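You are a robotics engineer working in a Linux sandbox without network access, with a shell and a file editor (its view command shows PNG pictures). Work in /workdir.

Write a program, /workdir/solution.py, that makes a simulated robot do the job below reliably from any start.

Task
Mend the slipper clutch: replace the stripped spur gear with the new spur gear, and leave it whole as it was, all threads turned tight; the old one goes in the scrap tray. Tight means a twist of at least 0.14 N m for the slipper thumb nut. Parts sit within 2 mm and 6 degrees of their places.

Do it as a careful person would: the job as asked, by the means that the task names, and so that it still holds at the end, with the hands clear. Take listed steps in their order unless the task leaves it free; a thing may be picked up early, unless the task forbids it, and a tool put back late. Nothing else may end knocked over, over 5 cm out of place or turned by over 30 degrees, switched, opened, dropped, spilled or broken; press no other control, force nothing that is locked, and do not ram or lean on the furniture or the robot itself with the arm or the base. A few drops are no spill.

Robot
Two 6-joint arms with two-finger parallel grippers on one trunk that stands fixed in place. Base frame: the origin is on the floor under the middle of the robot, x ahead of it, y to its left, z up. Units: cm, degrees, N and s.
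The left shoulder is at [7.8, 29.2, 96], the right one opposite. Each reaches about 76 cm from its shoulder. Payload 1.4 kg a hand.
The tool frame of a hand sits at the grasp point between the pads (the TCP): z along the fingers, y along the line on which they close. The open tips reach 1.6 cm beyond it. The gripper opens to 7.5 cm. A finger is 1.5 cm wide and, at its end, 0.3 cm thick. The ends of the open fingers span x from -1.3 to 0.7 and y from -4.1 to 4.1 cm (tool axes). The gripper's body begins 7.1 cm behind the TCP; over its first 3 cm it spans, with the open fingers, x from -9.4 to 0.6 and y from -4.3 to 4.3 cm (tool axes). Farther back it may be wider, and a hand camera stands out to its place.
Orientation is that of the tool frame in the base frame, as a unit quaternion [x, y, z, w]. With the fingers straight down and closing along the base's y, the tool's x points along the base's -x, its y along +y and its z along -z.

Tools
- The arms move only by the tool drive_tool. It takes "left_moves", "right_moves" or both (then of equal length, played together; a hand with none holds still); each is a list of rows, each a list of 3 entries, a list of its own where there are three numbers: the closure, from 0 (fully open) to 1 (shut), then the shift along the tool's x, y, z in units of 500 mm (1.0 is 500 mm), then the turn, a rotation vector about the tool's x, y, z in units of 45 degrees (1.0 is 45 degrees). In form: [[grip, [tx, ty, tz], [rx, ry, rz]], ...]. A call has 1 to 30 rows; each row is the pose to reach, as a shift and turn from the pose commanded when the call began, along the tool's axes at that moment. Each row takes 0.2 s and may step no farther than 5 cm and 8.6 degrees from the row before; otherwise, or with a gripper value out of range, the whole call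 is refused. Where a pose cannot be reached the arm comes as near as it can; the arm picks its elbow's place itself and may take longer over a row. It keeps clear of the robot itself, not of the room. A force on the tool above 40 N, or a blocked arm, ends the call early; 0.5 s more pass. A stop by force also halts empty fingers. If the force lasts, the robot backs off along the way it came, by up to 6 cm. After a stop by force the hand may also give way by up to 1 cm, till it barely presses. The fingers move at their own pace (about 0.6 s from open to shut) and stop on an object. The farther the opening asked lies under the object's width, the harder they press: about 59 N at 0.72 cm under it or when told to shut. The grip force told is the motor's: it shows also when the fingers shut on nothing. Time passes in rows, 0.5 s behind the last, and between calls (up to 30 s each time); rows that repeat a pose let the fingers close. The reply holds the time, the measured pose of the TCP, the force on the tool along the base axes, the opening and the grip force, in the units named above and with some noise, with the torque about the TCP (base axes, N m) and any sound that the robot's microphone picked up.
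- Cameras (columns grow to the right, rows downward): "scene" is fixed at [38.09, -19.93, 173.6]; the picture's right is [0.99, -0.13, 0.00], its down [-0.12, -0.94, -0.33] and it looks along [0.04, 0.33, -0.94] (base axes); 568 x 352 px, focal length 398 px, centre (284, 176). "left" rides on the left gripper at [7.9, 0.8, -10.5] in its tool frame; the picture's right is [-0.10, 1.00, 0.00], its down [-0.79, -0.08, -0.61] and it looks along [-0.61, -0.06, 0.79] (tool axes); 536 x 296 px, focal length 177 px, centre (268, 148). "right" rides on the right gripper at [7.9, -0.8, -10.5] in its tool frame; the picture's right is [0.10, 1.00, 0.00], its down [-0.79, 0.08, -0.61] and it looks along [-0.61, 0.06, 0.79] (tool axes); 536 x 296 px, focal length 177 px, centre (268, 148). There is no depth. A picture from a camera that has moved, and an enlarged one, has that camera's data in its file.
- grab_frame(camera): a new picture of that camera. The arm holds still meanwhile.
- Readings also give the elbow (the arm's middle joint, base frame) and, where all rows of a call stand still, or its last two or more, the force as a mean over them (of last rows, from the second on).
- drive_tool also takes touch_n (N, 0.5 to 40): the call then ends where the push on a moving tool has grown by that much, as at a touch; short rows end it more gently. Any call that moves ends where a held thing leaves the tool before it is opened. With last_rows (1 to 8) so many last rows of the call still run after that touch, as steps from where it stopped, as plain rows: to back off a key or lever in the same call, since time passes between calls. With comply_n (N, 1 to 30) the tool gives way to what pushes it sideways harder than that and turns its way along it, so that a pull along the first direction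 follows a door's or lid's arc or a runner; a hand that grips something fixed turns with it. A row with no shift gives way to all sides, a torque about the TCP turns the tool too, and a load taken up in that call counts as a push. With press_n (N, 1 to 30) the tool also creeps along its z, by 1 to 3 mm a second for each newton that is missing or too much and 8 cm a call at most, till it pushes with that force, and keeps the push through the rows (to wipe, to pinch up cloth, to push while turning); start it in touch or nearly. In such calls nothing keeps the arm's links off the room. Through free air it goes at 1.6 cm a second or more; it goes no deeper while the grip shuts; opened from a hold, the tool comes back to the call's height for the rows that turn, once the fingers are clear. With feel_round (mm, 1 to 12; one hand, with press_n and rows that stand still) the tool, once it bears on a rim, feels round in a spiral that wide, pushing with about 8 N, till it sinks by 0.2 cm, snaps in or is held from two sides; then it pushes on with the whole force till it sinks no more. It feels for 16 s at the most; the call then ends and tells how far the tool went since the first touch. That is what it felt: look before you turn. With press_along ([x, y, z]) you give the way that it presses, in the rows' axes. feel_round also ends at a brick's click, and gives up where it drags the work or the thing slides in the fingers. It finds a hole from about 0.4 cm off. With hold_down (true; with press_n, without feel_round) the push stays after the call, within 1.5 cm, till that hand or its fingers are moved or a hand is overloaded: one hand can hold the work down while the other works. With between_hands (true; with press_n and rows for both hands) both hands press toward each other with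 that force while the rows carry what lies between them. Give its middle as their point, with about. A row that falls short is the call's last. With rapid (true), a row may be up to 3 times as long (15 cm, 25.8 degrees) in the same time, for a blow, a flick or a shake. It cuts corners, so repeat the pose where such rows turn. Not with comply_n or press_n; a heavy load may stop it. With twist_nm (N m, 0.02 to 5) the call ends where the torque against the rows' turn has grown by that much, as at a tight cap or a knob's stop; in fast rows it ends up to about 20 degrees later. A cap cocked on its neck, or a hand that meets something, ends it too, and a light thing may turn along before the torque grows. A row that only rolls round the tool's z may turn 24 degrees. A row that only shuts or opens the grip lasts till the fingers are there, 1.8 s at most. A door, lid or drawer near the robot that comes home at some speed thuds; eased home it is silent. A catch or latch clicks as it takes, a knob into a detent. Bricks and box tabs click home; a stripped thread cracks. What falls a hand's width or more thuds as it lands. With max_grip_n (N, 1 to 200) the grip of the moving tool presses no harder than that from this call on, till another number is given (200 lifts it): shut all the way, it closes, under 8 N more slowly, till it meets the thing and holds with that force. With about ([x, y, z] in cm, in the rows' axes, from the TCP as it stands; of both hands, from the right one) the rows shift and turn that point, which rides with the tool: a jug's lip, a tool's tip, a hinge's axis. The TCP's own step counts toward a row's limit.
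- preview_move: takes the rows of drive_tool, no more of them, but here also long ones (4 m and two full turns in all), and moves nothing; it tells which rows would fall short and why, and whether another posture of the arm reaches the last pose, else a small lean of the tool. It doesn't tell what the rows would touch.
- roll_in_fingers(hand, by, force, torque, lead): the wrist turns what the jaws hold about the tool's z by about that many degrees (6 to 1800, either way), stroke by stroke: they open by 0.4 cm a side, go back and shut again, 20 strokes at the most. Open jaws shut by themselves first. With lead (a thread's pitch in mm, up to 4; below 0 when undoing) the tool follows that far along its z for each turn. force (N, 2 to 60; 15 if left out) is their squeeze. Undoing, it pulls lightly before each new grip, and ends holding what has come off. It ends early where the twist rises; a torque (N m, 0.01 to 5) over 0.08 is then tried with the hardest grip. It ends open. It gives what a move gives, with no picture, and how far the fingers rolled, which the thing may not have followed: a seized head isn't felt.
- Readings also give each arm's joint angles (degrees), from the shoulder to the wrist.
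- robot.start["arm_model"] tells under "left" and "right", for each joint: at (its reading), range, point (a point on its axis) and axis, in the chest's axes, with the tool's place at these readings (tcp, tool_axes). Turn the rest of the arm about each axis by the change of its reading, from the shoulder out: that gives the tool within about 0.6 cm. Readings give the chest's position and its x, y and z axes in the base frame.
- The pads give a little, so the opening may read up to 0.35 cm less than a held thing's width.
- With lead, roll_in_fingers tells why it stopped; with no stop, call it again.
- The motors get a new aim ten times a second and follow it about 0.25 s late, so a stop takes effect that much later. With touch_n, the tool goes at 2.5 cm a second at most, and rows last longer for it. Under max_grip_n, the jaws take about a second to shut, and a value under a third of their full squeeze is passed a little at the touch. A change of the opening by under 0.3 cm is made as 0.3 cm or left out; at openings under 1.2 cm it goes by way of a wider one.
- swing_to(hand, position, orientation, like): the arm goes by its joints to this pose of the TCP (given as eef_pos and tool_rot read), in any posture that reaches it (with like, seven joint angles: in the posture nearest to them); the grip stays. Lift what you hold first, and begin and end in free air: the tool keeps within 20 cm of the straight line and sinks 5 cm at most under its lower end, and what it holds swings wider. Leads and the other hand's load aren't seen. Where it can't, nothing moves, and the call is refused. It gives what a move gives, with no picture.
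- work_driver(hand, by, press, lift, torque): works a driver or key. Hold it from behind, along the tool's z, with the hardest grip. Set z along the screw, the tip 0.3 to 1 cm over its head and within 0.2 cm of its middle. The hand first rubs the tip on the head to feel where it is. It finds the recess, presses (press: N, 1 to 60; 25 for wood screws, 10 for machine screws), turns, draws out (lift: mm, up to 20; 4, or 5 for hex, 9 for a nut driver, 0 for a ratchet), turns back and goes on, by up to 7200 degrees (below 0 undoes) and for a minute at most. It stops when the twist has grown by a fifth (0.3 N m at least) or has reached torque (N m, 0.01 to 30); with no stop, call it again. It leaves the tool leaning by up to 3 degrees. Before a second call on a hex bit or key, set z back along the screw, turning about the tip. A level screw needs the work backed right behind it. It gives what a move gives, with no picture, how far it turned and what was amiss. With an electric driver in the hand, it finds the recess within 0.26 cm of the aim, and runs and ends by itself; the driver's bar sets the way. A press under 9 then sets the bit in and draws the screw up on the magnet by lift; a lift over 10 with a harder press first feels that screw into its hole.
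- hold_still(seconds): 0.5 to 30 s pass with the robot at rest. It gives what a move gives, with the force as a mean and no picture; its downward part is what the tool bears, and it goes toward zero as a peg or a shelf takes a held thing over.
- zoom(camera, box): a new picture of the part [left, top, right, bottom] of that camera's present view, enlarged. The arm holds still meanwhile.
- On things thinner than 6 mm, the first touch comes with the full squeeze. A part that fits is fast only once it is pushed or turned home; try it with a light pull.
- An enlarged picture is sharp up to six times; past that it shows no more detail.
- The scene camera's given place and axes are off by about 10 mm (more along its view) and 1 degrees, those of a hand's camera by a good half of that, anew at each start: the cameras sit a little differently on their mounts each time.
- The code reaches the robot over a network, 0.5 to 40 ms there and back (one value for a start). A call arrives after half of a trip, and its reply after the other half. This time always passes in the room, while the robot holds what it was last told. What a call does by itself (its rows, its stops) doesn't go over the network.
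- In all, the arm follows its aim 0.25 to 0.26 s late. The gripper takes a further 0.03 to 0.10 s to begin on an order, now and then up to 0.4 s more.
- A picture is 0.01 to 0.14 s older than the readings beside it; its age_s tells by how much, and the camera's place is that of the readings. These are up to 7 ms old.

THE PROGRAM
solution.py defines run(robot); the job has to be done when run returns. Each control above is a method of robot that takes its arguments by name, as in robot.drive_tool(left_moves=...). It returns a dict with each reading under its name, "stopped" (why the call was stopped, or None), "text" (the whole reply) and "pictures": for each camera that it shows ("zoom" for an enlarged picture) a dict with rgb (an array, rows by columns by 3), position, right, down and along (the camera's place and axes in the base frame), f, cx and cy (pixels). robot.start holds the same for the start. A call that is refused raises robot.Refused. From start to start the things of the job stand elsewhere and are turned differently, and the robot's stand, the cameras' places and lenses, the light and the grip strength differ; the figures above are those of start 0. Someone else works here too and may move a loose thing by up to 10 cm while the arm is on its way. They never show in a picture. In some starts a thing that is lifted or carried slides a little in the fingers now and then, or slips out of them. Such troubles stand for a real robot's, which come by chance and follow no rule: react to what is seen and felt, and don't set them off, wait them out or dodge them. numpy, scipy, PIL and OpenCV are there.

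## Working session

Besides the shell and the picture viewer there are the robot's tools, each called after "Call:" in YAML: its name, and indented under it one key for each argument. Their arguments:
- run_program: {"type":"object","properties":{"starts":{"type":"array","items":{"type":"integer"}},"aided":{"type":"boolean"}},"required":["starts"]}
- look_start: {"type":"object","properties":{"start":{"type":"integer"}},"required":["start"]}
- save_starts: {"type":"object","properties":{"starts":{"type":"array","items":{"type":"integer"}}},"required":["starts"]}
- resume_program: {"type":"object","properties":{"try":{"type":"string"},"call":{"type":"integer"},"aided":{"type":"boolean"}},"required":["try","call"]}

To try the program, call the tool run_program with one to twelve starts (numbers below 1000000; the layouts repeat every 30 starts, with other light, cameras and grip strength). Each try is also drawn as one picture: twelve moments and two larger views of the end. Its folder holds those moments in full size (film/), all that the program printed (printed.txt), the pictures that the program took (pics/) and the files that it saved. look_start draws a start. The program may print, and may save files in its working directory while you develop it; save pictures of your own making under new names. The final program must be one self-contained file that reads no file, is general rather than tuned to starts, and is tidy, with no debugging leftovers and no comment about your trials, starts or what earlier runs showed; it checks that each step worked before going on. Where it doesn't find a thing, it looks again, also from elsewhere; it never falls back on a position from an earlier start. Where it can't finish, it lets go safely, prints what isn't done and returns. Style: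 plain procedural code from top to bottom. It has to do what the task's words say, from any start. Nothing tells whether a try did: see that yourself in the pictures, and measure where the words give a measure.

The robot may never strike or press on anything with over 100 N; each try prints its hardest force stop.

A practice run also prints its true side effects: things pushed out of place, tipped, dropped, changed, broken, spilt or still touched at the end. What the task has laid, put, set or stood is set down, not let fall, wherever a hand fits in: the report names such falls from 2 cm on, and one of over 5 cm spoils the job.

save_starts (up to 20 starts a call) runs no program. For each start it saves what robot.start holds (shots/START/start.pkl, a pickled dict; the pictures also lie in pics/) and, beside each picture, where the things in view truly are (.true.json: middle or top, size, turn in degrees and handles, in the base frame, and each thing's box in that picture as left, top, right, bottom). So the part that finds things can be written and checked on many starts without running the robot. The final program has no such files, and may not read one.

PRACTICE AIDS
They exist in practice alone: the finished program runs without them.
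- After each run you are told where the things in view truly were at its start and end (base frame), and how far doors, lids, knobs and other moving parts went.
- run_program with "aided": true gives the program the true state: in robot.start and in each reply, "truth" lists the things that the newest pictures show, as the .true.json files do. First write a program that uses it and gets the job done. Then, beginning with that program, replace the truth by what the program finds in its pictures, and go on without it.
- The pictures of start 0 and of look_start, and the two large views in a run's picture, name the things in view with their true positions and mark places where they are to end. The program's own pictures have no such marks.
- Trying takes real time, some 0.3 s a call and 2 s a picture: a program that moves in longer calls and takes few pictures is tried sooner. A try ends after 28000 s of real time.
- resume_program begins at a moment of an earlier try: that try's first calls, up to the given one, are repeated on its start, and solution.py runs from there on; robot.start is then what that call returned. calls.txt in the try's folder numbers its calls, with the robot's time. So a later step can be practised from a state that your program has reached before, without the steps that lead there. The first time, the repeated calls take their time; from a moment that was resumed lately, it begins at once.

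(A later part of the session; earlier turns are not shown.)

```bash
cd /workdir && ls && wc -l src/*.py && cat runs/050_start300/notes.txt | head -150
```

```text
build.py
dev
mont.py
pics
runs
shots
solution.py
solution_final_039.py
solution_final_048.py
src
src_bak_020
src_bak_026
src_bak_031
src_bak_039
src_bak_045
src_bak_048
start0
   16 src/_head.py
   49 src/a_geom.py
  222 src/b_arm.py
  218 src/c_vision.py
  116 src/d_look.py
  118 src/e_parts.py
  211 src/f_room.py
  320 src/g_find.py
  237 src/h_handle.py
  362 src/i_clutch.py
  124 src/j_run.py
 1993 total
[0] t=0.0 ===== find the transmission and the new gear
[6] t=10.0 eye left [ 0.464  0.407 -1.217 -0.01  -0.003  0.007] 0.9214285714285714
[8] t=10.0 mat [46.434 12.841 76.6  ] -45.72062057404339 0.4830729166666667
[9] t=11.3 reset 0.12 None
[13] t=13.8 locate left [-0.033  0.088 -0.09  -0.027  0.042 -0.217]
[14] t=13.8 tray [14.696  2.883  2.034] 0.83 0.97 0.86 <tray [15.06, 3.04, 1.2] y-45 t0>
[15] t=13.8 loose new gear [ 12.187 -12.285   0.   ] 0.0 0.99 <new gear [12.23, -12.23, 0.4] y-91 t0>
[15] t=13.8 ===== take off the thumb nut
[16] t=16.1 reset 0.18 None
[20] t=20.5 locate left [ 0.146 -0.248  0.164  0.503 -0.454 -0.017]
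[21] t=20.5 on shaft plate [0.073 1.01  7.3  ] 0.68 <plate [0.0, 0.99, 7.9] y-45 t0>
[21] t=20.5 on shaft nut [0.071 0.959 9.75 ] 0.77 <nut [0.0, 0.99, 10.3] y-45 t0>
[21] t=20.5 height nut 0.05 0.03
[23] t=23.9 approach 0 [-0.097  0.065  0.055]
[27] t=35.7 back [ 0.01  -0.088 -0.031] <nut [0.07, 1.06, 10.4] y97 t0> <trans [-2.4, 0.99, 5.3] y-45 t0>
[31] t=48.2 back [ 0.057  0.063 -0.067] <nut [0.07, 1.06, 10.4] y-123 t0> <trans [-2.4, 0.99, 5.3] y-45 t0>
[35] t=60.6 back [-0.005 -0.003  0.065] <nut [0.07, 1.06, 10.4] y16 t0> <trans [-2.4, 0.99, 5.3] y-45 t0>
[39] t=73.4 back [0.032 0.033 0.05 ] <nut [0.07, 1.06, 10.5] y159 t0> <trans [-2.4, 0.99, 5.3] y-45 t0>
[43] t=85.9 back [-0.012  0.034 -0.03 ] <nut [0.07, 1.06, 10.5] y-58 t0> <trans [-2.4, 0.99, 5.3] y-45 t0>
[47] t=98.7 back [ 0.002 -0.092  0.057] <nut [0.07, 1.06, 10.6] y87 t0> <trans [-2.4, 0.99, 5.3] y-45 t0>
[51] t=111.1 back [-0.002  0.005 -0.092] <nut [0.07, 1.06, 10.6] y-130 t0> <trans [-2.4, 0.99, 5.3] y-45 t0>
[55] t=123.9 back [-0.016 -0.011 -0.033] <nut [0.07, 1.06, 10.6] y14 t0> <trans [-2.4, 0.99, 5.3] y-45 t0>
[59] t=136.3 back [-0.016  0.059  0.026] <nut [0.07, 1.06, 10.7] y158 t0> <trans [-2.4, 0.99, 5.3] y-45 t0>
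[63] t=149.1 back [ 0.026 -0.066  0.047] <nut [0.07, 1.06, 10.7] y-58 t0> <trans [-2.4, 0.99, 5.3] y-45 t0>
[67] t=161.7 back [-0.066 -0.019  0.049] <nut [0.07, 1.06, 10.8] y86 t0> <trans [-2.4, 0.99, 5.3] y-45 t0>
[71] t=174.4 back [-0.018 -0.011 -0.09 ] <nut [0.07, 1.06, 10.8] y-130 t0> <trans [-2.4, 0.99, 5.3] y-45 t0>
[75] t=186.8 back [ 0.01   0.076 -0.041] <nut [0.07, 1.06, 10.8] y14 t0> <trans [-2.4, 0.99, 5.3] y-45 t0>
[79] t=198.8 back [0.084 0.02  0.041] <nut [0.07, 1.06, 10.9] y158 t0> <trans [-2.4, 0.99, 5.3] y-45 t0>
[83] t=210.0 back [-0.035  0.017 -0.06 ] <nut [0.07, 1.06, 10.9] y-85 t0> <trans [-2.4, 0.99, 5.3] y-45 t0>
[86] t=216.9 closed nut 1.97 <nut [0.07, 1.06, 11.0] y59 t1>
[87] t=216.9 locate left [ 0.265  0.235 -0.044 -0.077 -0.001  0.071]
[88] t=216.9 grip fit [0.018 0.031 0.   ] 0.9010989010989011
[89] t=216.9 locate left [ 0.002  0.002 -0.002 -0.007  0.002 -0.005]
[90] t=216.9 on shaft plate [0.042 1.05  7.3  ] 0.71 <plate [0.07, 1.06, 7.9] y-44 t0>
[92] t=218.7 locate left [ 0.069 -0.097 -0.095  0.03   0.124 -0.202]
[93] t=218.7 on shaft plate [0.036 1.048 7.3  ] 0.72 <plate [0.07, 1.06, 7.9] y-44 t0>
[93] t=218.7 pull 0.9 0.01 [ 2.6  0.  -1.4] <nut [0.21, 1.06, 11.8] y59 t1> <trans [-2.4, 0.99, 5.3] y-45 t0>
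[95] t=220.2 hold nut [ 0.075 -0.     1.811] slid 0.001 tipped 0.4 1.0 [ 0.191  1.153 11.894] <nut [0.28, 1.13, 12.5] y59 t1>
[98] t=226.7 locate left [-0.092  0.014  0.091 -0.177 -0.283  0.131]
[99] t=226.7 hold nut [ 0.075 -0.     1.811] slid 0.002 tipped 0.4 1.0 [-9.824  9.041  2.433] <nut [-9.9, 9.05, 3.0] y-1 t0>
[100] t=229.2 down nut [-9.833  9.03  -0.003] [-10.   9.   0.] <nut [-9.83, 9.12, 0.6] y-1 t0>
[104] t=232.4 locate left [ 0.061 -0.122 -0.128 -0.019  0.173 -0.218]
[105] t=232.4 loose nut [-9.905  9.058  0.   ] 0.0 0.91 <nut [-9.83, 9.12, 0.5] y-2 t0>
[105] t=232.4 ===== take off the spring
[106] t=233.3 reset 0.23 None
[110] t=237.8 locate left [-0.084  0.162  0.139  0.03  -0.342  0.216]
[111] t=237.8 on shaft plate [0.065 0.993 7.3  ] 0.64 <plate [0.07, 1.06, 7.9] y-44 t0>
[111] t=237.8 on shaft spring [0.035 0.989 8.45 ] 0.56 <spring [0.0, 0.99, 9.1] y-44 t0>
[111] t=237.8 height spring -0.04 0.0
[113] t=241.8 approach 0 [-0.106  0.107 -0.124]
[114] t=243.2 closed spring 1.03 <spring [0.14, 0.99, 9.2] y-39 t1>
[115] t=243.2 locate left [-0.022  0.02  -0.059  0.066  0.157 -0.014]
[116] t=243.2 grip fit [0.032 0.013 0.   ] 0.6483516483516484
[118] t=245.7 hold spring [0.18  0.    2.134] slid 0.011 tipped 1.2 0.75 [-0.045  1.099 11.875] <spring [0.0, 0.99, 12.6] y-39 t1>
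[121] t=250.6 locate left [ 0.103 -0.004  0.06  -0.061 -0.063  0.025]
[122] t=250.6 hold spring [0.18  0.    2.134] slid 0.002 tipped 0.9 0.82 [-5.373 -7.576  2.281] <spring [-5.44, -7.57, 3.0] y-45 t1>
[123] t=253.1 down spring [-5.474 -7.398 -0.015] [-5.5 -7.5  0. ] <spring [-5.52, -7.5, 0.7] y-45 t1>
[127] t=256.3 locate left [-0.002 -0.147 -0.098  0.039  0.175 -0.243]
[128] t=256.3 loose spring [-5.511 -7.548  0.   ] 0.0 0.71 <spring [-5.52, -7.5, 0.6] y-45 t0>
[128] t=256.3 ===== take off the outer plate
[129] t=258.0 reset 0.23 None
[133] t=262.6 locate left [ 0.004 -0.042  0.1    0.092 -0.16   0.011]
[134] t=262.6 on shaft old gear [0.02  0.979 6.5  ] 0.62 <old gear [0.07, 1.06, 6.9] y-44 t0>
[134] t=262.6 on shaft plate [0.065 1.002 7.3  ] 0.62 <plate [0.07, 1.06, 7.9] y-44 t0>
[134] t=262.6 height plate 0.07 0.01
[136] t=266.8 approach 0 [-0.015 -0.139 -0.054]
[137] t=268.1 closed plate 1.7 <plate [0.07, 1.06, 7.9] y-43 t1>
[138] t=268.1 locate left [ 0.006 -0.007 -0.058  0.004  0.052 -0.048]
[139] t=268.1 grip fit [0.052 0.015 0.   ] 0.63125
[141] t=270.8 hold plate [ 0.145 -0.     2.201] slid 0.019 tipped 2.2 0.68 [-0.053  1.025 11.79 ] <plate [-0.07, 1.06, 12.4] y-43 t1>
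[144] t=275.2 locate left [ 0.026  0.005  0.073 -0.12  -0.001  0.021]
[145] t=275.2 hold plate [ 0.145 -0.     2.201] slid 0.027 tipped 0.3 0.78 [-3.818  8.841  2.385] <plate [-3.82, 8.91, 3.0] y-24 t1>
[146] t=277.6 down plate [-3.96   9.004  0.025] [-4.  9.  0.] <plate [-3.96, 8.91, 0.6] y-23 t0>
[150] t=280.8 locate left [-0.007 -0.033 -0.094 -0.062  0.116 -0.032]
[151] t=280.8 loose plate [-3.95   8.951 -0.001] 0.0 0.72 <plate [-3.89, 8.98, 0.6] y-23 t0>
[151] t=280.8 ===== put the stripped gear in the scrap tray
[152] t=281.9 reset 0.26 None
[156] t=287.9 locate left [-0.034  0.285  0.189  0.209 -0.207  0.396]
[157] t=287.9 on shaft shaft [-0.005  0.987  0.   ] 0.77 
[157] t=287.9 on shaft old gear [0.018 0.976 6.5  ] 0.62 <old gear [0.07, 1.06, 6.9] y-44 t0>
[157] t=287.9 height old gear 0.02 0.02
[159] t=292.8 approach 0 [ 0.032 -0.135 -0.148]
[160] t=294.1 closed old gear 5.21 <old gear [0.07, 1.06, 6.9] y-44 t0>
[161] t=294.1 locate left [ 0.019 -0.08  -0.073 -0.043  0.105 -0.146]
[162] t=294.1 grip fit [0.018 0.018 0.   ] 0.6321243523316062
[164] t=297.3 hold old gear [0.017 0.    1.681] slid 0.009 tipped 0.3 0.67 [-0.158  1.086 11.801] <old gear [0.0, 0.99, 12.2] y-45 t0>
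[167] t=302.9 locate left [-0.026  0.008  0.033 -0.095 -0.028 -0.176]
[168] t=302.9 tray [15.099  3.083 -1.461] 0.41 0.98 0.78 <tray [15.06, 3.04, 1.2] y-45 t0>
[168] t=302.9 tray [14.804  2.9    1.96 ] 0.53 0.88 0.72 <tray [15.06, 3.04, 1.2] y-45 t0>
[170] t=304.1 locate left [ 0.008  0.037  0.032 -0.008  0.037  0.137]
[171] t=304.1 hold old gear [0.017 0.    1.681] slid 0.012 tipped 0.4 0.7 [14.798  2.807  2.843] <old gear [14.85, 2.83, 3.2] y-25 t0>
[174] t=309.3 down old gear [15.067  2.905  0.66 ] [14.696  2.883  0.525] <old gear [15.06, 3.04, 1.0] y-25 t1>
[178] t=312.5 locate left [ 0.04  -0.257 -0.195 -0.012  0.166 -0.274]
[179] t=312.5 loose old gear [15.09   3.047  0.4  ] 0.0 0.71 <old gear [15.13, 3.11, 0.8] y-25 t0>
[179] t=312.5 ===== put on the new gear
[180] t=314.1 reset 0.32 None
[181] t=314.1 PICK new gear left room 3.85 tilt 15 [0.076 0.    1.885] 6.7
[184] t=318.6 locate left [-0.02   0.339  0.101  0.2   -0.157  0.433]
[185] t=318.6 loose new gear [ 12.192 -12.301   0.001] 0.0 0.98 <new gear [12.23, -12.23, 0.4] y-90 t0>
[186] t=322.5 sink 0.15 0.284041424757697
[188] t=324.3 approach 0 [-0.157 -0.245 -0.247]
[191] t=328.5 approach 1 [-0.204 -0.046 -0.098]
[194] t=332.5 approach 2 [0.079 0.233 0.017]
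[195] t=333.6 closed new gear 5.24 <new gear [12.23, -12.52, 0.5] y-91 t1>
[196] t=333.6 locate left [-0.062 -0.092 -0.074 -0.185  0.061 -0.118]
[197] t=333.6 grip fit [0.076 0.011 0.   ] 0.7181818181818181
[199] t=335.5 hold new gear [-0.115  0.     1.849] slid 0.003 tipped 1.2 0.95 [ 12.148 -12.39    2.728] <new gear [12.16, -12.59, 3.1] y-91 t1>
[202] t=339.4 locate left [ 0.103 -0.201 -0.001  0.137 -0.063 -0.197]
[204] t=339.4 hold new gear [-0.115  0.     1.849] slid 0.003 tipped 1.2 0.93 [ 0.212  0.757 13.249] <new gear [0.21, 0.78, 13.7] y-73 t1>
[204] t=339.4 on shaft shaft [0.054 1.    0.   ] 0.67 <shaft [0.07, 1.06, 6.1] y-44 t0>
[207] t=342.4 locate left [-0.004 -0.022  0.047 -0.078  0.022 -0.048]
[207] t=342.4 line [-0.049 -0.026] False
[208] t=342.4 locate left [ 0.027  0.008  0.006  0.019 -0.052 -0.001]
[208] t=342.4 line [-0.029 -0.024] True
[210] t=344.3 locate left [-0.047  0.081  0.03   0.    -0.031  0.16 ]
[211] t=344.3 hold new gear [-0.115  0.     1.849] slid 0.002 tipped 1.2 0.92 [ 0.027  1.013 10.21 ] <new gear [0.0, 0.99, 10.7] y-72 t2>
[211] t=344.3 plunge [-0.026  0.013 -0.5  ] [ 3.  -0.5  1. ] <new gear [0.0, 0.99, 10.7] y-72 t2>
[213] t=348.2 seated new gear [0.145 0.975 6.491] <new gear [0.07, 1.06, 6.9] y-72 t1> <trans [-2.4, 0.99, 5.3] y-45 t0>
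[216] t=351.7 locate left [ 0.    -0.01  -0.07  -0.034 -0.016 -0.04 ]
[217] t=351.7 on shaft shaft [-0.003  0.991 -0.   ] 0.77 
[217] t=351.7 on shaft new gear [0.026 0.984 6.5  ] 0.9 <new gear [0.07, 1.06, 6.9] y-72 t0>
[217] t=351.7 height new gear 0.04 0.01
[217] t=351.7 ===== plant
[218] t=352.7 reset 0.22 None
[219] t=353.7 reset 0.18 None
[221] t=355.0 reset 0.19 None
[223] t=356.7 reset 0.19 None
[225] t=359.6 reset 0.19 None
[227] t=361.5 reset 0.18 None
[229] t=363.5 reset 0.19 None
[231] t=365.7 reset 0.19 None
[233] t=368.6 reset 0.19 None
[234] t=368.6 PLANT plate [6.276 4.002 0.   ] room 0.46 tilt 5 x [-0.044 -0.     2.1  ] 3.1
[238] t=375.0 locate left [ 0.045 -0.047 -0.004  0.152 -0.028 -0.169]
[239] t=375.0 loose plate [-3.941  8.938 -0.   ] 0.0 0.75 <plate [-3.89, 8.98, 0.6] y-23 t0>
[241] t=378.3 approach 0 [-0.055 -0.02  -0.078]
[242] t=379.4 closed plate 1.67 <plate [-3.96, 9.05, 0.6] y-24 t0>
[243] t=379.4 locate left [ 0.014  0.055 -0.059 -0.074 -0.236  0.081]
[244] t=379.4 grip fit [ 0.015  0.01  -0.   ] 0.7417582417582418
[246] t=381.3 hold plate [0.022 0.    2.144] slid 0.016 tipped 1.3 0.77 [-4.056  8.987  2.785] <plate [-4.03, 8.98, 3.3] y-24 t0>
[246] t=381.3 travel 10 0.24 0.27
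[249] t=389.9 locate left [-0.087  0.15   0.016  0.12   0.012  0.21 ]
[250] t=389.9 hold plate [0.022 0.    2.144] slid 0.004 tipped 0.8 0.61 [6.265 4.09  2.367] <plate [6.29, 4.03, 3.0] y56 t0>
[251] t=392.3 down plate [ 6.146  3.842 -0.055] [6.276 4.002 0.   ] <plate [6.08, 3.82, 0.6] y56 t1>
[255] t=397.3 locate left [ 0.061 -0.22  -0.074  0.079  0.125 -0.219]
[256] t=397.3 loose plate [ 6.131  3.861 -0.   ] 0.0 0.56 <plate [6.15, 3.89, 0.6] y56 t0>
[256] t=397.3 PLANTED <plate [6.15, 3.89, 0.6] y56 t0>
[256] t=397.3 ===== put the outer plate back
[257] t=398.3 reset 0.56 None
[259] t=401.3 travel 10 -0.07 -0.07
```

```bash
cd /workdir && cat dev/exp_tight.py && cat src/f_room.py
```

```text
def plant(name):
    if name in job.setdefault('planted',[]):
        if holder(name): park(holder(name))
        return
    job['planted'].append(name)
    rng=np.random.default_rng(int(abs(job['robot'].start['left_eef_pos'][0]*1000))+len(name))
    arm=take_turn('left');was=job['lying'].pop(name);r=SOLIDS[name][0][0];best=None
    for _ in range(400):
        place=np.r_[rng.uniform(-13,9),rng.uniform(-5,7),0]
        d=min(block_distance(place,b) for b in TRANSMISSION)
        if not (r+0.15<obstacle_distance(place) and d<r+1.0 and block_distance(place,tray_block(9))>r): continue
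        job['lying'][name]=frame(place)
        try: _,tool,opening=plan_pick(name,['left'])
        except RuntimeError: continue
        room=clearance(arm,[tool],[WIDTHS[name],opening],[name]);del job['lying'][name]
        if room<0.02: continue
        if best is None or room<best[0]: best=(room,place,tool,opening)
        if room<0.25 or _ is None: break
        job['n']=job.get('n',0)+1
        if job['n']%8==0: break
    room,place,tool,opening=best
    rel=inv(frame(place))@tool
    say('PLANT',name,place,'room',round(room,2),'tilt',round(180-lean_of(tool)),'x',inv(rel)[:3,3],opening)
    job['lying'][name]=was
    t0=first_usable(arm,sorted([frame(was[:3,3],yaw_matrix(h))@rel for h in range(0,360,10)],key=lambda t:strain(arm,t))[:14],[WIDTHS[name],OPENINGS[name]],[name])
    if t0 is None: return
    set_fingers(arm,OPENINGS[name]);travel(arm,raised(t0,3));locate(arm)
    if look_again(arm,name)>0.6: return
    approach(arm,frame(job['lying'][name][:3,3]-was[:3,3])@t0,1.8,0.2);close_on(arm,name,job['lying'].pop(name));rise(arm,3,0.8);check_hold(arm)
    upright=frame(place,yaw_matrix(0))
    tools=sorted(placings(arm,arm['holds'],place),key=lambda t:norm(gap(t,tool)[3:]))
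    try: set_down(arm,tools[0],opening)
    finally:
        say('PLANTED',truth(name));job['lying'].pop(name,None)
STEPS[6:]=[x for s in STEPS[6:] for x in ((plant,s[1],'plant'),s)]
_pp=plan_pick
def plan_pick(name,sides):
    r=_pp(name,sides);a,t,o=r
    if len(sides)>1: say('PICK',name,a['side'],'room',round(clearance(a,[t],[WIDTHS[name],o],[name]),2),'tilt',round(180-lean_of(t)),(inv(t)@job['lying'][name])[:3,3],o)
    return r

# ---------------------------------------------------------------- room to move
# An obstacle is an upright block: x, y, yaw, half length, half width, corner radius, top.

TABLE, TRAY_FLOOR, TRAY_RIM, TRAY_HALF = -1.6, 0.4, 2.4, 5.5
MAT_HALF = np.array([22.0, 13.0])
SHAFT, SHAFT_TIP = np.array([0.0, 1.0, 0.0]), 10.71
PEGS = [(-16.5, -7), (-16.5, 1), (-16.5, 8.5), (-0.5, -8.5), (7, -8.5), (-8.75, -1.5), (-8.75, 3.5), (-6.3, -2.45),
        (-6.3, 4.45), (3.5, -1.25), (3.5, 3.25), (5.75, 1)]
GEARBOX = [(-6.3, 1, 0, 3.05, 3.05, 3.05, 3.1), (-3, 0.37, 12, 4.8, 1.7, 1.7, 3.1), (-3, 1.63, -12, 4.8, 1.7, 1.7, 3.1),
           (-6.3, 1, 0, 0.8, 0.8, 0.8, 3.9), (-9.8, 1, 0, 0.65, 0.65, 0.65, 3.1), (-3, 1, 0, 0.65, 3.35, 0.65, 3.1)]
TRANSMISSION = GEARBOX + [(0, 1, 0, 2.3, 2.1, 0.6, 5.4), (2.5, 1, 0, 3.2, 2.1, 2.1, 5.4),
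                          (0, 1, 0, 1.7, 1.7, 1.7, 6.5), (3.5, 1, 0, 0.9, 0.9, 0.9, 7.5)]


def block_points(xs, ys, zs):
    return np.stack(np.meshgrid(xs, ys, zs), -1).reshape(-1, 3)


def finger_points(side, opening):
    points = []
    for back in (0, 0.3, 0.7, 1.2, 1.8, 2.6, 3.5, 4.7, 6, 7.3, 8.7):
        thick = np.interp(back, [0, 1.8, 3.5, 8.7], [0.25, 0.55, 1.3, 1.8])
        points.append(block_points(np.linspace(0.6, -0.55 - 0.95 * back, 4 + int(back / 2)),
                                   side * (opening / 2 + np.array([0, thick])), [1.6 - back]))
    return np.vstack(points)


def hand_points(arm, opening):
    """Points of the fingers, and of the gripper's body and camera, in the tool frame."""
    fingers = np.vstack([finger_points(side, width) for side in (-1, 1) for width in np.atleast_1d(opening)])
    body = block_points(np.linspace(-9.4, 0.6, 8), np.linspace(-4.3, 4.3, 7), [-7.1, -8.6])
    wrist = block_points(np.linspace(-9.4, 0.6, 6), np.linspace(-4.8, 4.8, 6), [-10.5, -13])
    camera = carry(arm["eye"], block_points([-2.2, 0, 2.2], [-2.2, 0, 2.2], [-2.6, 0.3]))
    return fingers, np.vstack([body, wrist, camera, (camera + [0, 0, -12]) / 2])


def part_points(name):
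    return np.vstack([ring_outline(radius, height, 16)[0] for radius, *heights in SOLIDS[name] for height in heights])


def block_distance(points, block, hollow=False):
    x, y, yaw, length, width, radius, top = block
    local = np.abs((points - [x, y, 0]) @ yaw_matrix(yaw))[..., :2] - [length - radius, width - radius]
    side = norm(np.maximum(local, 0), axis=-1) + np.minimum(local.max(-1), 0) - radius
    side = np.abs(side + 0.2) - 0.2 if hollow else side
    above = points[..., 2] - top
    return np.where((side > 0) & (above > 0), np.hypot(side, above), np.maximum(side, above))


def tray_block(top):
    return (*job["tray"][:2, 3], bearing(job["tray"][:, 0]), TRAY_HALF, TRAY_HALF, 0.8, top)


def floor_distance(points):
    """Height of points over the table, the mat or the tray's floor."""
    gaps = [points[..., 2] - TABLE, block_distance(points, (0, 0, 0, *MAT_HALF, 0.2, 0))]
    if "tray" in job:
        gaps.append(block_distance(points, tray_block(job["tray"][2, 3] + TRAY_FLOOR)))
    return np.min(gaps, 0)


def clutch_blocks():
    """The shaft and the parts that are on it."""
    sizes = [(SOLIDS[name][0][0] + 0.2, foot + SOLIDS[name][-1][2]) for name, foot in job["stack"].items()]
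    return [(*SHAFT[:2], 0, radius, radius, radius, top) for radius, top in sizes + [(0.3, SHAFT_TIP)]]


def obstacle_distance(points, ignored=()):
    """Distance of points from all that stands on the table; the leaflet leans back behind the mat."""
    blocks = TRANSMISSION + [(x, y, 0, 0.4, 0.4, 0.4, 0.7) for x, y in PEGS]
    blocks += [] if "clutch" in ignored else clutch_blocks()
    for name, pose in job["lying"].items():
        if name not in ignored:
            body = carry(pose, part_points(name))
            radius = norm(body[:, :2] - body[:, :2].mean(0), axis=1).max()
            blocks.append((*body[:, :2].mean(0), 0, radius, radius, radius, body[:, 2].max()))
    gaps = [block_distance(points, block) for block in blocks]
    gaps.append(np.maximum(MAT_HALF[1] + 2 + 0.3 * points[..., 2] - points[..., 1], points[..., 2] - 25))
    if "tray" in job:
        gaps.append(block_distance(points, tray_block(job["tray"][2, 3] + TRAY_RIM), hollow=True))
    return np.min(gaps, 0)


def clearance(arm, poses, opening, ignored=(), held=None):
    """Room that the hand, and a (name, pose in the hand) that it holds, have at these poses."""
    fingers, body = hand_points(arm, opening)
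    if held:
        fingers = np.vstack([fingers, carry(held[1], part_points(held[0]))])
    fingers, body = [np.array([carry(pose, points) for pose in poses]) for points in (fingers, body)]
    sunk = floor_distance(fingers).min()
    return min(obstacle_distance(fingers, ignored).min(), obstacle_distance(body, ignored).min() - 0.5,
               floor_distance(body).min() - 0.5, sunk if sunk < -0.25 else np.inf)


def outward(arm, point):
    """Heading from the arm's base to a point."""
    return bearing(point - carry(inv(job["mat"]), arm["points"][0]))


def reaching_angles(arm, pose, elbow=23):
    """Joint angles that reach this pose with some degrees to spare and the elbow bent, or None."""
    goal = job["mat"] @ pose
    swing = bearing(goal[:3, 3] - arm["points"][0])
    roll = wrap(bearing(goal[:, 1]) - 90 - swing, 360)
    if abs(roll) > 125:
        return None
    angles, reached = solve_angles(arm, goal, np.radians([-swing, 25, 75, 60, 90, roll]))
    return angles if reached and joint_room(arm, angles) > 2 and elbow < np.degrees(angles[2]) < 135 else None


def elbow_bend(arm, poses):
    """The elbow's least bend at these poses, in degrees; 0 if one is out of reach."""
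    return min(0 if angles is None else np.degrees(angles[2])
               for angles in (reaching_angles(arm, pose) for pose in poses))


def reaches(arm, poses):
    return elbow_bend(arm, poses) > 0


def body_allows(arm, poses):
    """Ask the robot whether its own body is in the way of these poses, which the joints reach."""
    origin, stops = inv(forward(arm, arm["aim"])[0]), [reaching_angles(arm, pose) for pose in poses]
    steps = [origin @ forward(arm, angles)[0] for angles in [*np.linspace(arm["aim"], stops[0], 6)[1:], *stops[1:]]]
    reply = call("preview_move", **{arm["side"] + "_moves": [tool_row(arm, step) for step in steps]})
    say("preview", reply["text"][:200]) if "short" in reply["text"] else None  #D
    return "short" not in reply["text"]


def raised(pose, height):
    return frame([0, 0, height]) @ pose


def drawn_in(arm, pose, distance, lean=0):
    """A tool pose shifted toward the arm's base, and with its wrist leaning that way by some degrees."""
    ahead, left, _ = yaw_matrix(outward(arm, pose[:3, 3])).T
    return nudged(pose, np.r_[-distance * ahead, -np.radians(lean) * left])


def rise(arm, height, step=1.0):
    """Go straight up, or up and inward where the arm is too short for that."""
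    start = true_pose(arm)
    paths = (joint_path(arm, between(start, drawn_in(arm, raised(start, height), inward * height), step))
             for inward in (0, 0.3, 0.7, 1.5))
    drive(arm, next((path for path in paths if path), None))


def via_angles(arm, pose, height):
    """Joint angles at this height over a pose, leaning or drawn in as far as the arm needs; none if it is that high."""
    lift, spare = height - pose[2, 3], np.clip(lean_of(pose) - 145, 0, 24)
    eases = [(0, 0), (0, spare / 3), (0, spare * 2 / 3)] + [(inward, spare) for inward in (0, 1, 2.5, 5, 8)] + [(-3, 0)]
    options = (reaching_angles(arm, drawn_in(arm, raised(pose, lift), *ease), bend)
               for bend in (32, 23) for ease in eases[:4 if bend > 23 else None])
    return [] if lift < 0.5 else [angles for angles in options if angles is not None][:1]


def travel(arm, goal):
    """Go to a pose by the lowest way that is clear, rising and sinking at its ends."""
    start, end = true_pose(arm), reaching_angles(arm, goal, 10)
    if end is None:
        raise RuntimeError("the %s arm cannot reach where it has to go" % arm["side"])
    at_ends, best = clearance(arm, [start, goal], finger_gap(arm), held=arm["holds"]), (-np.inf, None)
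    for height in (0, 4, 7, 10, 13, 15, 18, 22):
        path = [read_angles(arm)]
        for stop in via_angles(arm, start, height) + via_angles(arm, goal, height) + [end]:
            shares = row_shares(gap(true_pose(arm, stop), true_pose(arm, path[-1])), 2.2)
            path += list(path[-1] + np.outer(shares, stop - path[-1]))
        room = clearance(arm, [true_pose(arm, angles) for angles in path], finger_gap(arm), held=arm["holds"])
        if room > best[0] + 0.05:
            best = (room, path)
        if room > min(1.5, at_ends - 0.05):
            break
    say("travel", height, round(best[0], 2), round(at_ends, 2)) if best[0] < 0.8 else None  #D
    if best[0] < min(0, at_ends - 0.3):
        raise RuntimeError("no clear way for the %s arm" % arm["side"])
    drive(arm, best[1])


def first_usable(arm, poses, opening, ignored=(), held=None, rooms=(0.9, 0.3, 0.0), lift=3.0):
    """The first of these poses that the hand can come down to with room around it and a well bent elbow, or None."""
    known = {}
    for room, bend in product(rooms, (44, 34, 23)):
        for number, pose in enumerate(poses):
            way = [raised(pose, lift), raised(pose, lift / 3), pose]
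            if number not in known:
                known[number] = np.array([clearance(arm, way, opening, ignored, held), elbow_bend(arm, way[::2])])
            if np.all(known[number] >= [room, bend]):
                if body_allows(arm, way[::2]):
                    return pose
                known[number][0] = -np.inf
    return None


def approach(arm, goal, lift, tolerance):
    """Come down to a pose, again with a trimmed aim while it is missed, and rest there."""
    trim = np.zeros(3)
    for attempt in range(3):
        if attempt:
            move(arm, raised(goal, lift), 1.0)
        move(arm, frame(trim) @ goal, 0.45)
        for depth in (0.15, 0.35):
            if true_pose(arm)[2, 3] > goal[2, 3] + 0.15:
                say("sink", depth, true_pose(arm)[2, 3] - goal[2, 3])  #D
                move(arm, raised(frame(trim) @ goal, -depth), 0.45)
        relax(arm)
        miss = goal[:3, 3] - true_pose(arm)[:3, 3]
        say("approach", attempt, miss)  #D
        if norm(miss[:2]) < tolerance and -0.2 < miss[2] < 0.3:
            break
        trim = np.clip(trim + 0.6 * miss, -0.7, 0.7)
```

```bash
cd /workdir && sed -n 150,200p runs/050_start300/notes.txt; grep -n "" runs/050_start300/calls.txt | sed -n 255,290p | cut -c1-200; cat src/h_handle.py
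```

```text
[259] t=401.3 travel 10 -0.07 -0.07
[261] t=407.7 locate left [-0.018  0.193  0.077 -0.217 -0.082  0.263]
[262] t=407.7 tray [14.804  2.83   0.749] 0.79 0.96 0.65 <tray [15.06, 3.04, 1.2] y-45 t0>
[262] t=407.7 tray [14.79   2.788  0.048] 0.81 0.96 0.66 <tray [15.06, 3.04, 1.2] y-45 t0>
[265] t=410.6 locate left [ 0.13  -0.134  0.074  0.03   0.132 -0.274]
[266] t=410.6 tray [16.002  2.993  4.283] 0.68 1.0 0.77 <tray [15.06, 3.04, 1.2] y-45 t0>
[266] t=410.6 tray [14.6    2.874  3.389] 0.75 0.91 0.7 <tray [15.06, 3.04, 1.2] y-45 t0>
[269] t=413.4 locate left [-0.013 -0.018  0.061 -0.008 -0.123  0.068]
[270] t=413.4 tray [14.678  2.972  0.834] 0.81 0.93 0.69 <tray [15.06, 3.04, 1.2] y-45 t0>
[270] t=413.4 tray [14.66   2.958  1.426] 0.82 0.93 0.69 <tray [15.06, 3.04, 1.2] y-45 t0>
[271] t=413.4 loose plate [ 6.143  3.812 -0.   ] 0.0 0.64 <plate [6.15, 3.89, 0.6] y56 t0>
[272] t=414.8 reset 0.08 None
[273] t=414.8 PICK plate left room 0.47 tilt 5 [-0.044 -0.     2.1  ] 2.62
[274] t=420.0 travel 0 0.56 0.56
[277] t=428.9 locate left [-0.231  0.162 -0.104  0.134 -0.139  0.126]
[278] t=432.9 sink 0.15 0.642837653285325
[279] t=435.2 sink 0.35 0.6241139386873429
[281] t=439.5 approach 0 [ 0.612  0.115 -0.763]
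[284] t=447.1 approach 1 [-0.187 -0.026  0.06 ]
[285] t=449.0 closed plate 1.67 <plate [6.51, 3.96, 0.8] y57 t0>
[286] t=449.0 locate left [ 0.045 -0.061 -0.015  0.147 -0.037  0.049]
[287] t=449.0 grip fit [0.07  0.262 0.   ] 0.4887640449438202
[289] t=452.9 hold plate [-0.28  -0.     2.214] slid 0.049 tipped 2.5 0.46 [5.648 3.847 2.706] <plate [5.73, 3.61, 3.4] y57 t0>
[290] t=452.9 travel 7 -0.26 -0.24
[292] t=457.9 locate left [ 0.126  0.105 -0.055 -0.154 -0.077  0.21 ]
[294] t=457.9 hold plate [-0.28  -0.     2.214] slid 0.031 tipped 1.1 0.82 [ 0.072  1.104 13.348] <plate [0.07, 1.06, 14.2] y37 t0>
[294] t=457.9 on shaft new gear [ 0.143 -0.181  6.5  ] 0.2 <new gear [0.14, -0.42, 7.8] y-74 t10>
[294] t=457.9 on shaft shaft [0.171 0.013 0.   ] 0.09 
[294] t=457.9 SETBACK the shaft is not where it was <plate [0.07, 1.06, 14.2] y37 t0>
[295] t=459.0 reset 0.19 None
[298] t=460.0 locate left [-0.009  0.008  0.017  0.042  0.02  -0.163]
[300] t=460.0 hold plate [-0.28  -0.     2.214] slid 0.031 tipped 1.1 0.85 [-0.19   0.987 13.141] <plate [-0.21, 0.92, 14.0] y37 t0>
[300] t=460.0 on shaft new gear [ 0.162 -0.184  6.5  ] 0.14 <new gear [0.14, -0.42, 7.8] y-74 t10>
[300] t=460.0 on shaft shaft [-0.087  2.266  0.   ] 0.0 
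[300] t=460.0 SETBACK the shaft is not where it was <plate [-0.21, 0.92, 14.0] y37 t0>
[301] t=461.1 reset 0.11 None
[304] t=462.1 locate left [-0.046 -0.012  0.05  -0.025  0.084 -0.03 ]
[306] t=462.1 hold plate [-0.28  -0.     2.214] slid 0.031 tipped 1.1 0.83 [-0.111  1.013 13.175] <plate [-0.14, 0.99, 14.0] y37 t0>
[306] t=462.1 on shaft new gear [ 0.129 -0.194  6.5  ] 0.12 <new gear [0.14, -0.42, 7.8] y-74 t10>
[306] t=462.1 on shaft shaft [-0.041  0.017  0.   ] 0.1 
[306] t=462.1 SETBACK the shaft is not where it was <plate [-0.14, 0.99, 14.0] y37 t0>
[307] t=463.1 reset 0.15 None
[310] t=467.1 locate left [ 0.011  0.046 -0.048  0.045  0.164  0.086]
[312] t=467.1 hold plate [-0.28  -0.     2.214] slid 0.026 tipped 1.2 0.7 [ 0.105  0.947 13.099] <plate [0.0, 1.13, 13.9] y-43 t0>
[312] t=467.1 on shaft new gear [ 0.429 -0.387  6.5  ] 0.17 <new gear [0.14, -0.42, 7.8] y-74 t10>
[312] t=467.1 on shaft shaft [-0.508  2.109  0.   ] 0.1 
[312] t=467.1 SETBACK the shaft is not where it was <plate [0.0, 1.13, 13.9] y-43 t0>
[313] t=468.2 reset 0.33 None
[316] t=472.3 locate left [ 0.097 -0.198  0.066  0.126  0.045 -0.402]
[318] t=472.3 hold plate [-0.28  -0.     2.214] slid 0.032 tipped 1.0 0.82 [ 0.034  0.819 13.348] <plate [0.0, 0.71, 14.2] y37 t1>
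[318] t=472.3 on shaft new gear [ 0.147 -0.166  6.5  ] 0.18 <new gear [0.14, -0.42, 7.8] y-74 t10>
255:255 397.3 s zoom
256:256 397.4 s zoom
257:257 398.3 s swing_to
258:258 401.3 s drive_tool
259:259 401.3 s preview_move
260:260 407.7 s drive_tool
261:261 407.8 s zoom
262:262 407.8 s grab_frame
263:263 408.1 s preview_move
264:264 410.6 s drive_tool
265:265 410.7 s zoom
266:266 410.8 s grab_frame
267:267 411.0 s preview_move
268:268 413.4 s drive_tool
269:269 413.4 s zoom
270:270 413.5 s grab_frame
271:271 413.8 s zoom
272:272 414.8 s swing_to
273:273 417.8 s preview_move
274:274 420.0 s drive_tool
275:275 426.5 s drive_tool
276:276 428.9 s drive_tool
277:277 428.9 s zoom
278:278 432.9 s drive_tool
279:279 435.2 s drive_tool
280:280 437.8 s drive_tool
281:281 439.5 s drive_tool
282:282 442.4 s drive_tool
283:283 445.6 s drive_tool
284:284 447.1 s drive_tool
285:285 449.0 s drive_tool
286:286 449.0 s zoom
287:287 449.1 s zoom
288:288 452.9 s drive_tool
289:289 452.9 s zoom
290:290 453.2 s preview_move

# ---------------------------------------------------------------- handling the parts

OPENINGS = {"nut": 3.6, "spring": 2.8, "plate": 3.1, "old gear": 6.6, "new gear": 6.7}
GRIP_HEIGHTS = {"nut": 0.18, "spring": 0.35, "plate": 0.45, "old gear": 0.12, "new gear": 0.14}
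CARRYING_GRIP = 45


def grip_pose(name, heading, tilt):
    """The tool's pose in a part's frame, with the fingers' lowest corner just over its foot."""
    height = GRIP_HEIGHTS[name] + 0.6 * abs(np.sin(np.radians(tilt)))
    return hand_pose([0, 0, height], heading, tilt) @ frame([0, 0, -1.6])


def strain(arm, pose):
    """How far a tool pose is from the arm's easiest one, in degrees."""
    easiest = hand_pose(pose[:3, 3], outward(arm, pose[:3, 3]) + job["sidestep"], 15)
    step = np.degrees(gap(pose, easiest)[3:])
    return norm(step * [1, 1, 0.5])


def in_sight(arm, tool, point):
    """Whether the hand's camera, at this tool pose, sees a point past the transmission."""
    sight = np.linspace(point, carry(tool, arm["eye"][:3, 3]), 25)[2:]
    return min(block_distance(sight, block).min() for block in TRANSMISSION + clutch_blocks()) > 0.7


def grips(arm, name, pose, tilts):
    """Tool poses that grip a part at this pose, the easiest first."""
    ranked = [(strain(arm, tool) + 2 * abs(tilt - tilts[0]), tool) for tilt in tilts for heading in range(0, 360, 10)
              for tool in [pose @ grip_pose(name, heading, tilt)] if strain(arm, tool) < 85]
    return [tool for _, tool in sorted(ranked, key=lambda each: each[0])]


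def placings(arm, hold, place, leans=(0,)):
    """Tool poses that bring a held part upright, or nearly, until it or a fingertip rests at this place's level."""
    ranked = []
    body = np.vstack([carry(hold[1], part_points(hold[0])), finger_points(1, WIDTHS[hold[0]]) - [0, 0, 0.1]])
    for lean in leans:
        tool = inv(hold[1])
        tool = frame(rotation=turn(tool[:3, 1] * -np.radians(lean))) @ tool
        for spin in range(0, 360, 10):
            pose = frame(place - [0, 0, carry(tool, body)[:, 2].min()], yaw_matrix(spin)) @ tool
            ranked.append((strain(arm, pose) + 4 * abs(lean), strain(arm, pose), pose))
    return [pose for _, awkward, pose in sorted(ranked, key=lambda each: each[0]) if awkward < 55]


def held_part(arm):
    return true_pose(arm) @ arm["holds"][1]


def between_pads(pose):
    """Shut fingers centre a round part and set its axis along their pads."""
    axis = unit(pose[:3, 2] * [1, 0, 1])
    return frame(pose[:3, 3] * [1, 0, 1], turn(np.cross(pose[:3, 2], axis)) @ pose[:3, :3])


def close_on(arm, name, pose, others=()):
    """Shut the fingers on a resting part, check its width and note how it sits in the hand."""
    set_fingers(arm, 0, max_grip_n=CARRYING_GRIP)
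    say("closed", name, finger_gap(arm), truth(name))  #D
    if abs(finger_gap(arm) - WIDTHS[name]) > 0.3:
        raise RuntimeError("the fingers missed the %s" % name)
    locate(arm)
    view = part_view(arm, name, middle_of(name, pose))
    pose = view["tool"] @ between_pads(inv(view["tool"]) @ pose)
    if lean_of(pose) < 5:
        fit, share = fit_resting(view, name, pose[:3, 3], 25, others)
        say("grip fit", fit[:3, 3] - pose[:3, 3], share)  #D
        if share > 0.36 and norm(fit[:3, 3] - pose[:3, 3]) < 0.45:
            pose = fit
    arm["holds"] = (name, between_pads(inv(view["tool"]) @ pose))


def check_hold(arm):
    """See how the part sits in the fingers now, since it may have slid or tipped."""
    name, hold = arm["holds"]
    view = part_view(arm, name, middle_of(name, held_part(arm)))
    was = view["tool"] @ hold
    doubt = [0.2, 0.2, 0.2, 0.06, 0.06, 0.3 if name in SPINS else 1e-4]
    pose, share = was, 0
    for tips in ([0], [-8, 8, -17, 17, -27, 27]):
        starts = [start for tip in np.radians(tips)
                  for start in spun(name, nudged(was, np.r_[0, 0, 0, view["tool"][:3, 1] * tip]))]
        if share < 0.5:
            fits = [refine_part(view, name, start, doubt, prior=frame(was[:3, 3], start[:3, :3]))
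                    for start in search_part(view, name, starts, 40, level=False)[:3]]
            pose, share = max([(pose, share)] + fits, key=lambda fit: fit[1] + 0.08 * (fit[0] is pose))
    slid = np.cross(middle_of(name, pose) - middle_of(name, was), unit(was[:3, 3] - view["pose"][:3, 3]))
    tipped = np.degrees(norm(np.cross(pose[:3, 2], was[:3, 2])))
    say("hold", name, hold[:3, 3], "slid", round(norm(slid), 3), "tipped", round(tipped, 1), round(share, 2), was[:3, 3], truth(name))  #D
    if share > 0.36 and (norm(slid) > 0.05 or tipped > 5):
        arm["holds"] = (name, between_pads(inv(view["tool"]) @ pose))


def look_again(arm, name):
    """Fit a loose part where it was last seen; tells how far it has moved, or forgets its place."""
    was = job["lying"].pop(name)
    view = part_view(arm, name, middle_of(name, was))
    pose = fit_loose(view, name, [was] + resting_guesses(view, name, project(view, middle_of(name, was))), 50, 0.4)
    if pose is None:
        raise RuntimeError("the %s is not where it was" % name)
    job["lying"][name] = pose
    return norm(pose[:3, 3] - was[:3, 3]) + 3 * norm(pose[:3, 2] - was[:3, 2])


def plan_pick(name, sides):
    """The first of these hands that gets at a loose part, with its pose and opening.

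    It is best to have the part in sight. In a tight corner the fingers open less, or take it near their edge.
    """
    pose, fingers = job["lying"][name], hand_points(job["left"], [WIDTHS[name], OPENINGS[name]])[0]
    for side in sides:
        tools = [tool for tool in grips(job[side], name, pose, (15, 25, 5, 33, -5)) if reaches(job[side], [tool])]
        tools.sort(key=lambda tool: floor_distance(carry(tool, fingers)).min() < 0.03)
        if tools:
            arm = take_turn(side)
            sighted = [tool for tool in tools if in_sight(arm, tool, middle_of(name, pose))]
            edgewise = [tool @ frame([shift, 0, 0]) for shift in (0, 0.3, -0.3) for tool in tools]
            wide, narrow, ample = OPENINGS[name], WIDTHS[name] + 0.9, (1.3, 0.8, 0.45)
            for choice, opening, rooms in ((sighted, wide, ample), (tools, wide, ample), (tools, narrow, ample),
                                           (edgewise, narrow, (0.3, 0.15, 0, -0.15))):
                tool = first_usable(arm, choice, [WIDTHS[name], opening], [name], rooms=rooms)
                if tool is not None:
                    return arm, tool, opening
    del job["lying"][name]
    raise RuntimeError("no hand can get at the %s" % name)


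def pick_up(name, sides=("left", "right")):
    """Grip a loose part where it lies now, and lift it. Returns the arm that holds it."""
    for _ in range(4):
        if name not in job["lying"]:
            search(name)
        pose = job["lying"][name]
        arm, tool, opening = plan_pick(name, sides)
        set_fingers(arm, opening)
        travel(arm, raised(tool, 3))
        locate(arm)
        if not in_sight(arm, tool, middle_of(name, pose)) or look_again(arm, name) < 0.6:
            shift = job["lying"][name][:3, 3] - pose[:3, 3]
            approach(arm, frame(shift) @ tool, 1.8, 0.2)
            close_on(arm, name, job["lying"].pop(name))
            rise(arm, 3, 0.8)
            check_hold(arm)
            return arm
    raise RuntimeError("the %s does not stay in one place" % name)


def set_down(arm, tool, opening):
    """Lower the held part until it rests, let go of it and see that it lies there."""
    name, hold = arm["holds"]
    goal = tool @ hold
    travel(arm, raised(tool, 2.2))
    locate(arm)
    check_hold(arm)
    tool = goal @ inv(arm["holds"][1])
    for depth in (0.1, 0.35, 0.6):
        move(arm, raised(tool, -depth), 0.4)
        if held_part(arm)[2, 3] < goal[2, 3] + 0.12:
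            break
    place = held_part(arm)[:3, 3]
    job["lying"][name] = frame(place - [0, 0, floor_distance(place)])
    say("down", name, held_part(arm)[:3, 3], goal[:3, 3], truth(name))  #D
    relax(arm)
    arm["holds"] = None
    set_fingers(arm, opening)
    rise(arm, 3)
    locate(arm)
    look_again(arm, name)


def park(arm, side="left"):
    """Stand the held part on a free place of the mat from which the hand of this side can take it."""
    name, taker = arm["holds"][0], job[side]
    places = block_points(np.arange(-19, 15, 1.5), np.arange(-10.5, 11, 1.5), [0])
    radius = SOLIDS[name][0][0]
    room = np.minimum(obstacle_distance(places) - radius, np.min(MAT_HALF - np.abs(places[:, :2]), 1) - radius + 1.5)
    span = norm((carry(job["mat"], places) - taker["points"][0])[:, :2], axis=1)
    cost = 3 * np.maximum(4.3 - room, 0) + 0.5 * np.abs(span - 40) + 0.2 * norm(places - SHAFT, axis=1)
    handy = []
    for number in np.argsort(cost):
        place = places[number]
        easy = frame(place) @ grip_pose(name, outward(taker, place), 15)
        if (room[number] > 1.2 and in_sight(taker, easy, place) and reaches(taker, [easy, raised(easy, 3)])
                and clearance(taker, [easy], OPENINGS[name]) > 0.8):
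            handy.append(place)
    for leans in ([0], [-10, 10], [-20, 20], [-30, 30]):
        for place in handy[:8] + handy[8::4]:
            tools = placings(arm, arm["holds"], place, leans)[:8]
            tool = first_usable(arm, tools, [WIDTHS[name], OPENINGS[name]], held=arm["holds"], rooms=[0.8])
            if tool is not None:
                set_down(arm, tool, OPENINGS[name])
                return
    raise RuntimeError("no free place for the %s" % name)


def tray_tilt(arm, name):
    """The least tilt of the grip with which the arm reaches over the tray with its elbow well bent."""
    for tilt in (15, 22, 29):
        tools = placings(arm, (name, inv(grip_pose(name, 0, tilt))), job["tray"][:3, 3] + [0, 0, 3.5])
        if any(elbow_bend(arm, [tool]) > 55 for tool in tools[:8]):
            return tilt
    return 35


def tray_placing(arm, hold):
    """The tool pose that lays a held gear in the tray, or None."""
    middle = job["tray"][:3, 3] + [0, 0, TRAY_FLOOR]
    nearer = middle - yaw_matrix(outward(arm, middle))[:, 0] * 0.8
    for leans in ((0, 4, 8), (12, 16, 20)):
        tools = [tool for lean in leans for place in (middle, nearer) for tool in placings(arm, hold, place, [lean])]
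        tool = first_usable(arm, tools, [WIDTHS[hold[0]], 6.2], held=hold, rooms=(0.6, 0.35), lift=3.5)
        if tool is not None:
            return tool
    return None


def in_tray(pose):
    return np.all(np.abs(carry(inv(job["tray"]), pose[:3, 3])[:2]) < TRAY_HALF - 2.2)


def put_in_tray(arm):
    """Lay the held gear in the tray. Tells whether this hand, as it holds the gear, reached there."""
    for _ in range(3):
        tool, was = tray_placing(arm, arm["holds"]), job["tray"]
        if tool is None:
            return False
        travel(arm, raised(tool, 3.5))
        locate(arm)
        if not find_tray(wide_view(arm)):
            search("tray")
            take_turn(arm["side"])
        if norm(job["tray"][:3, 3] - was[:3, 3]) < 0.6:
            set_down(arm, tool, 6.2)
            return True
    raise RuntimeError("the tray does not stay in one place")
```

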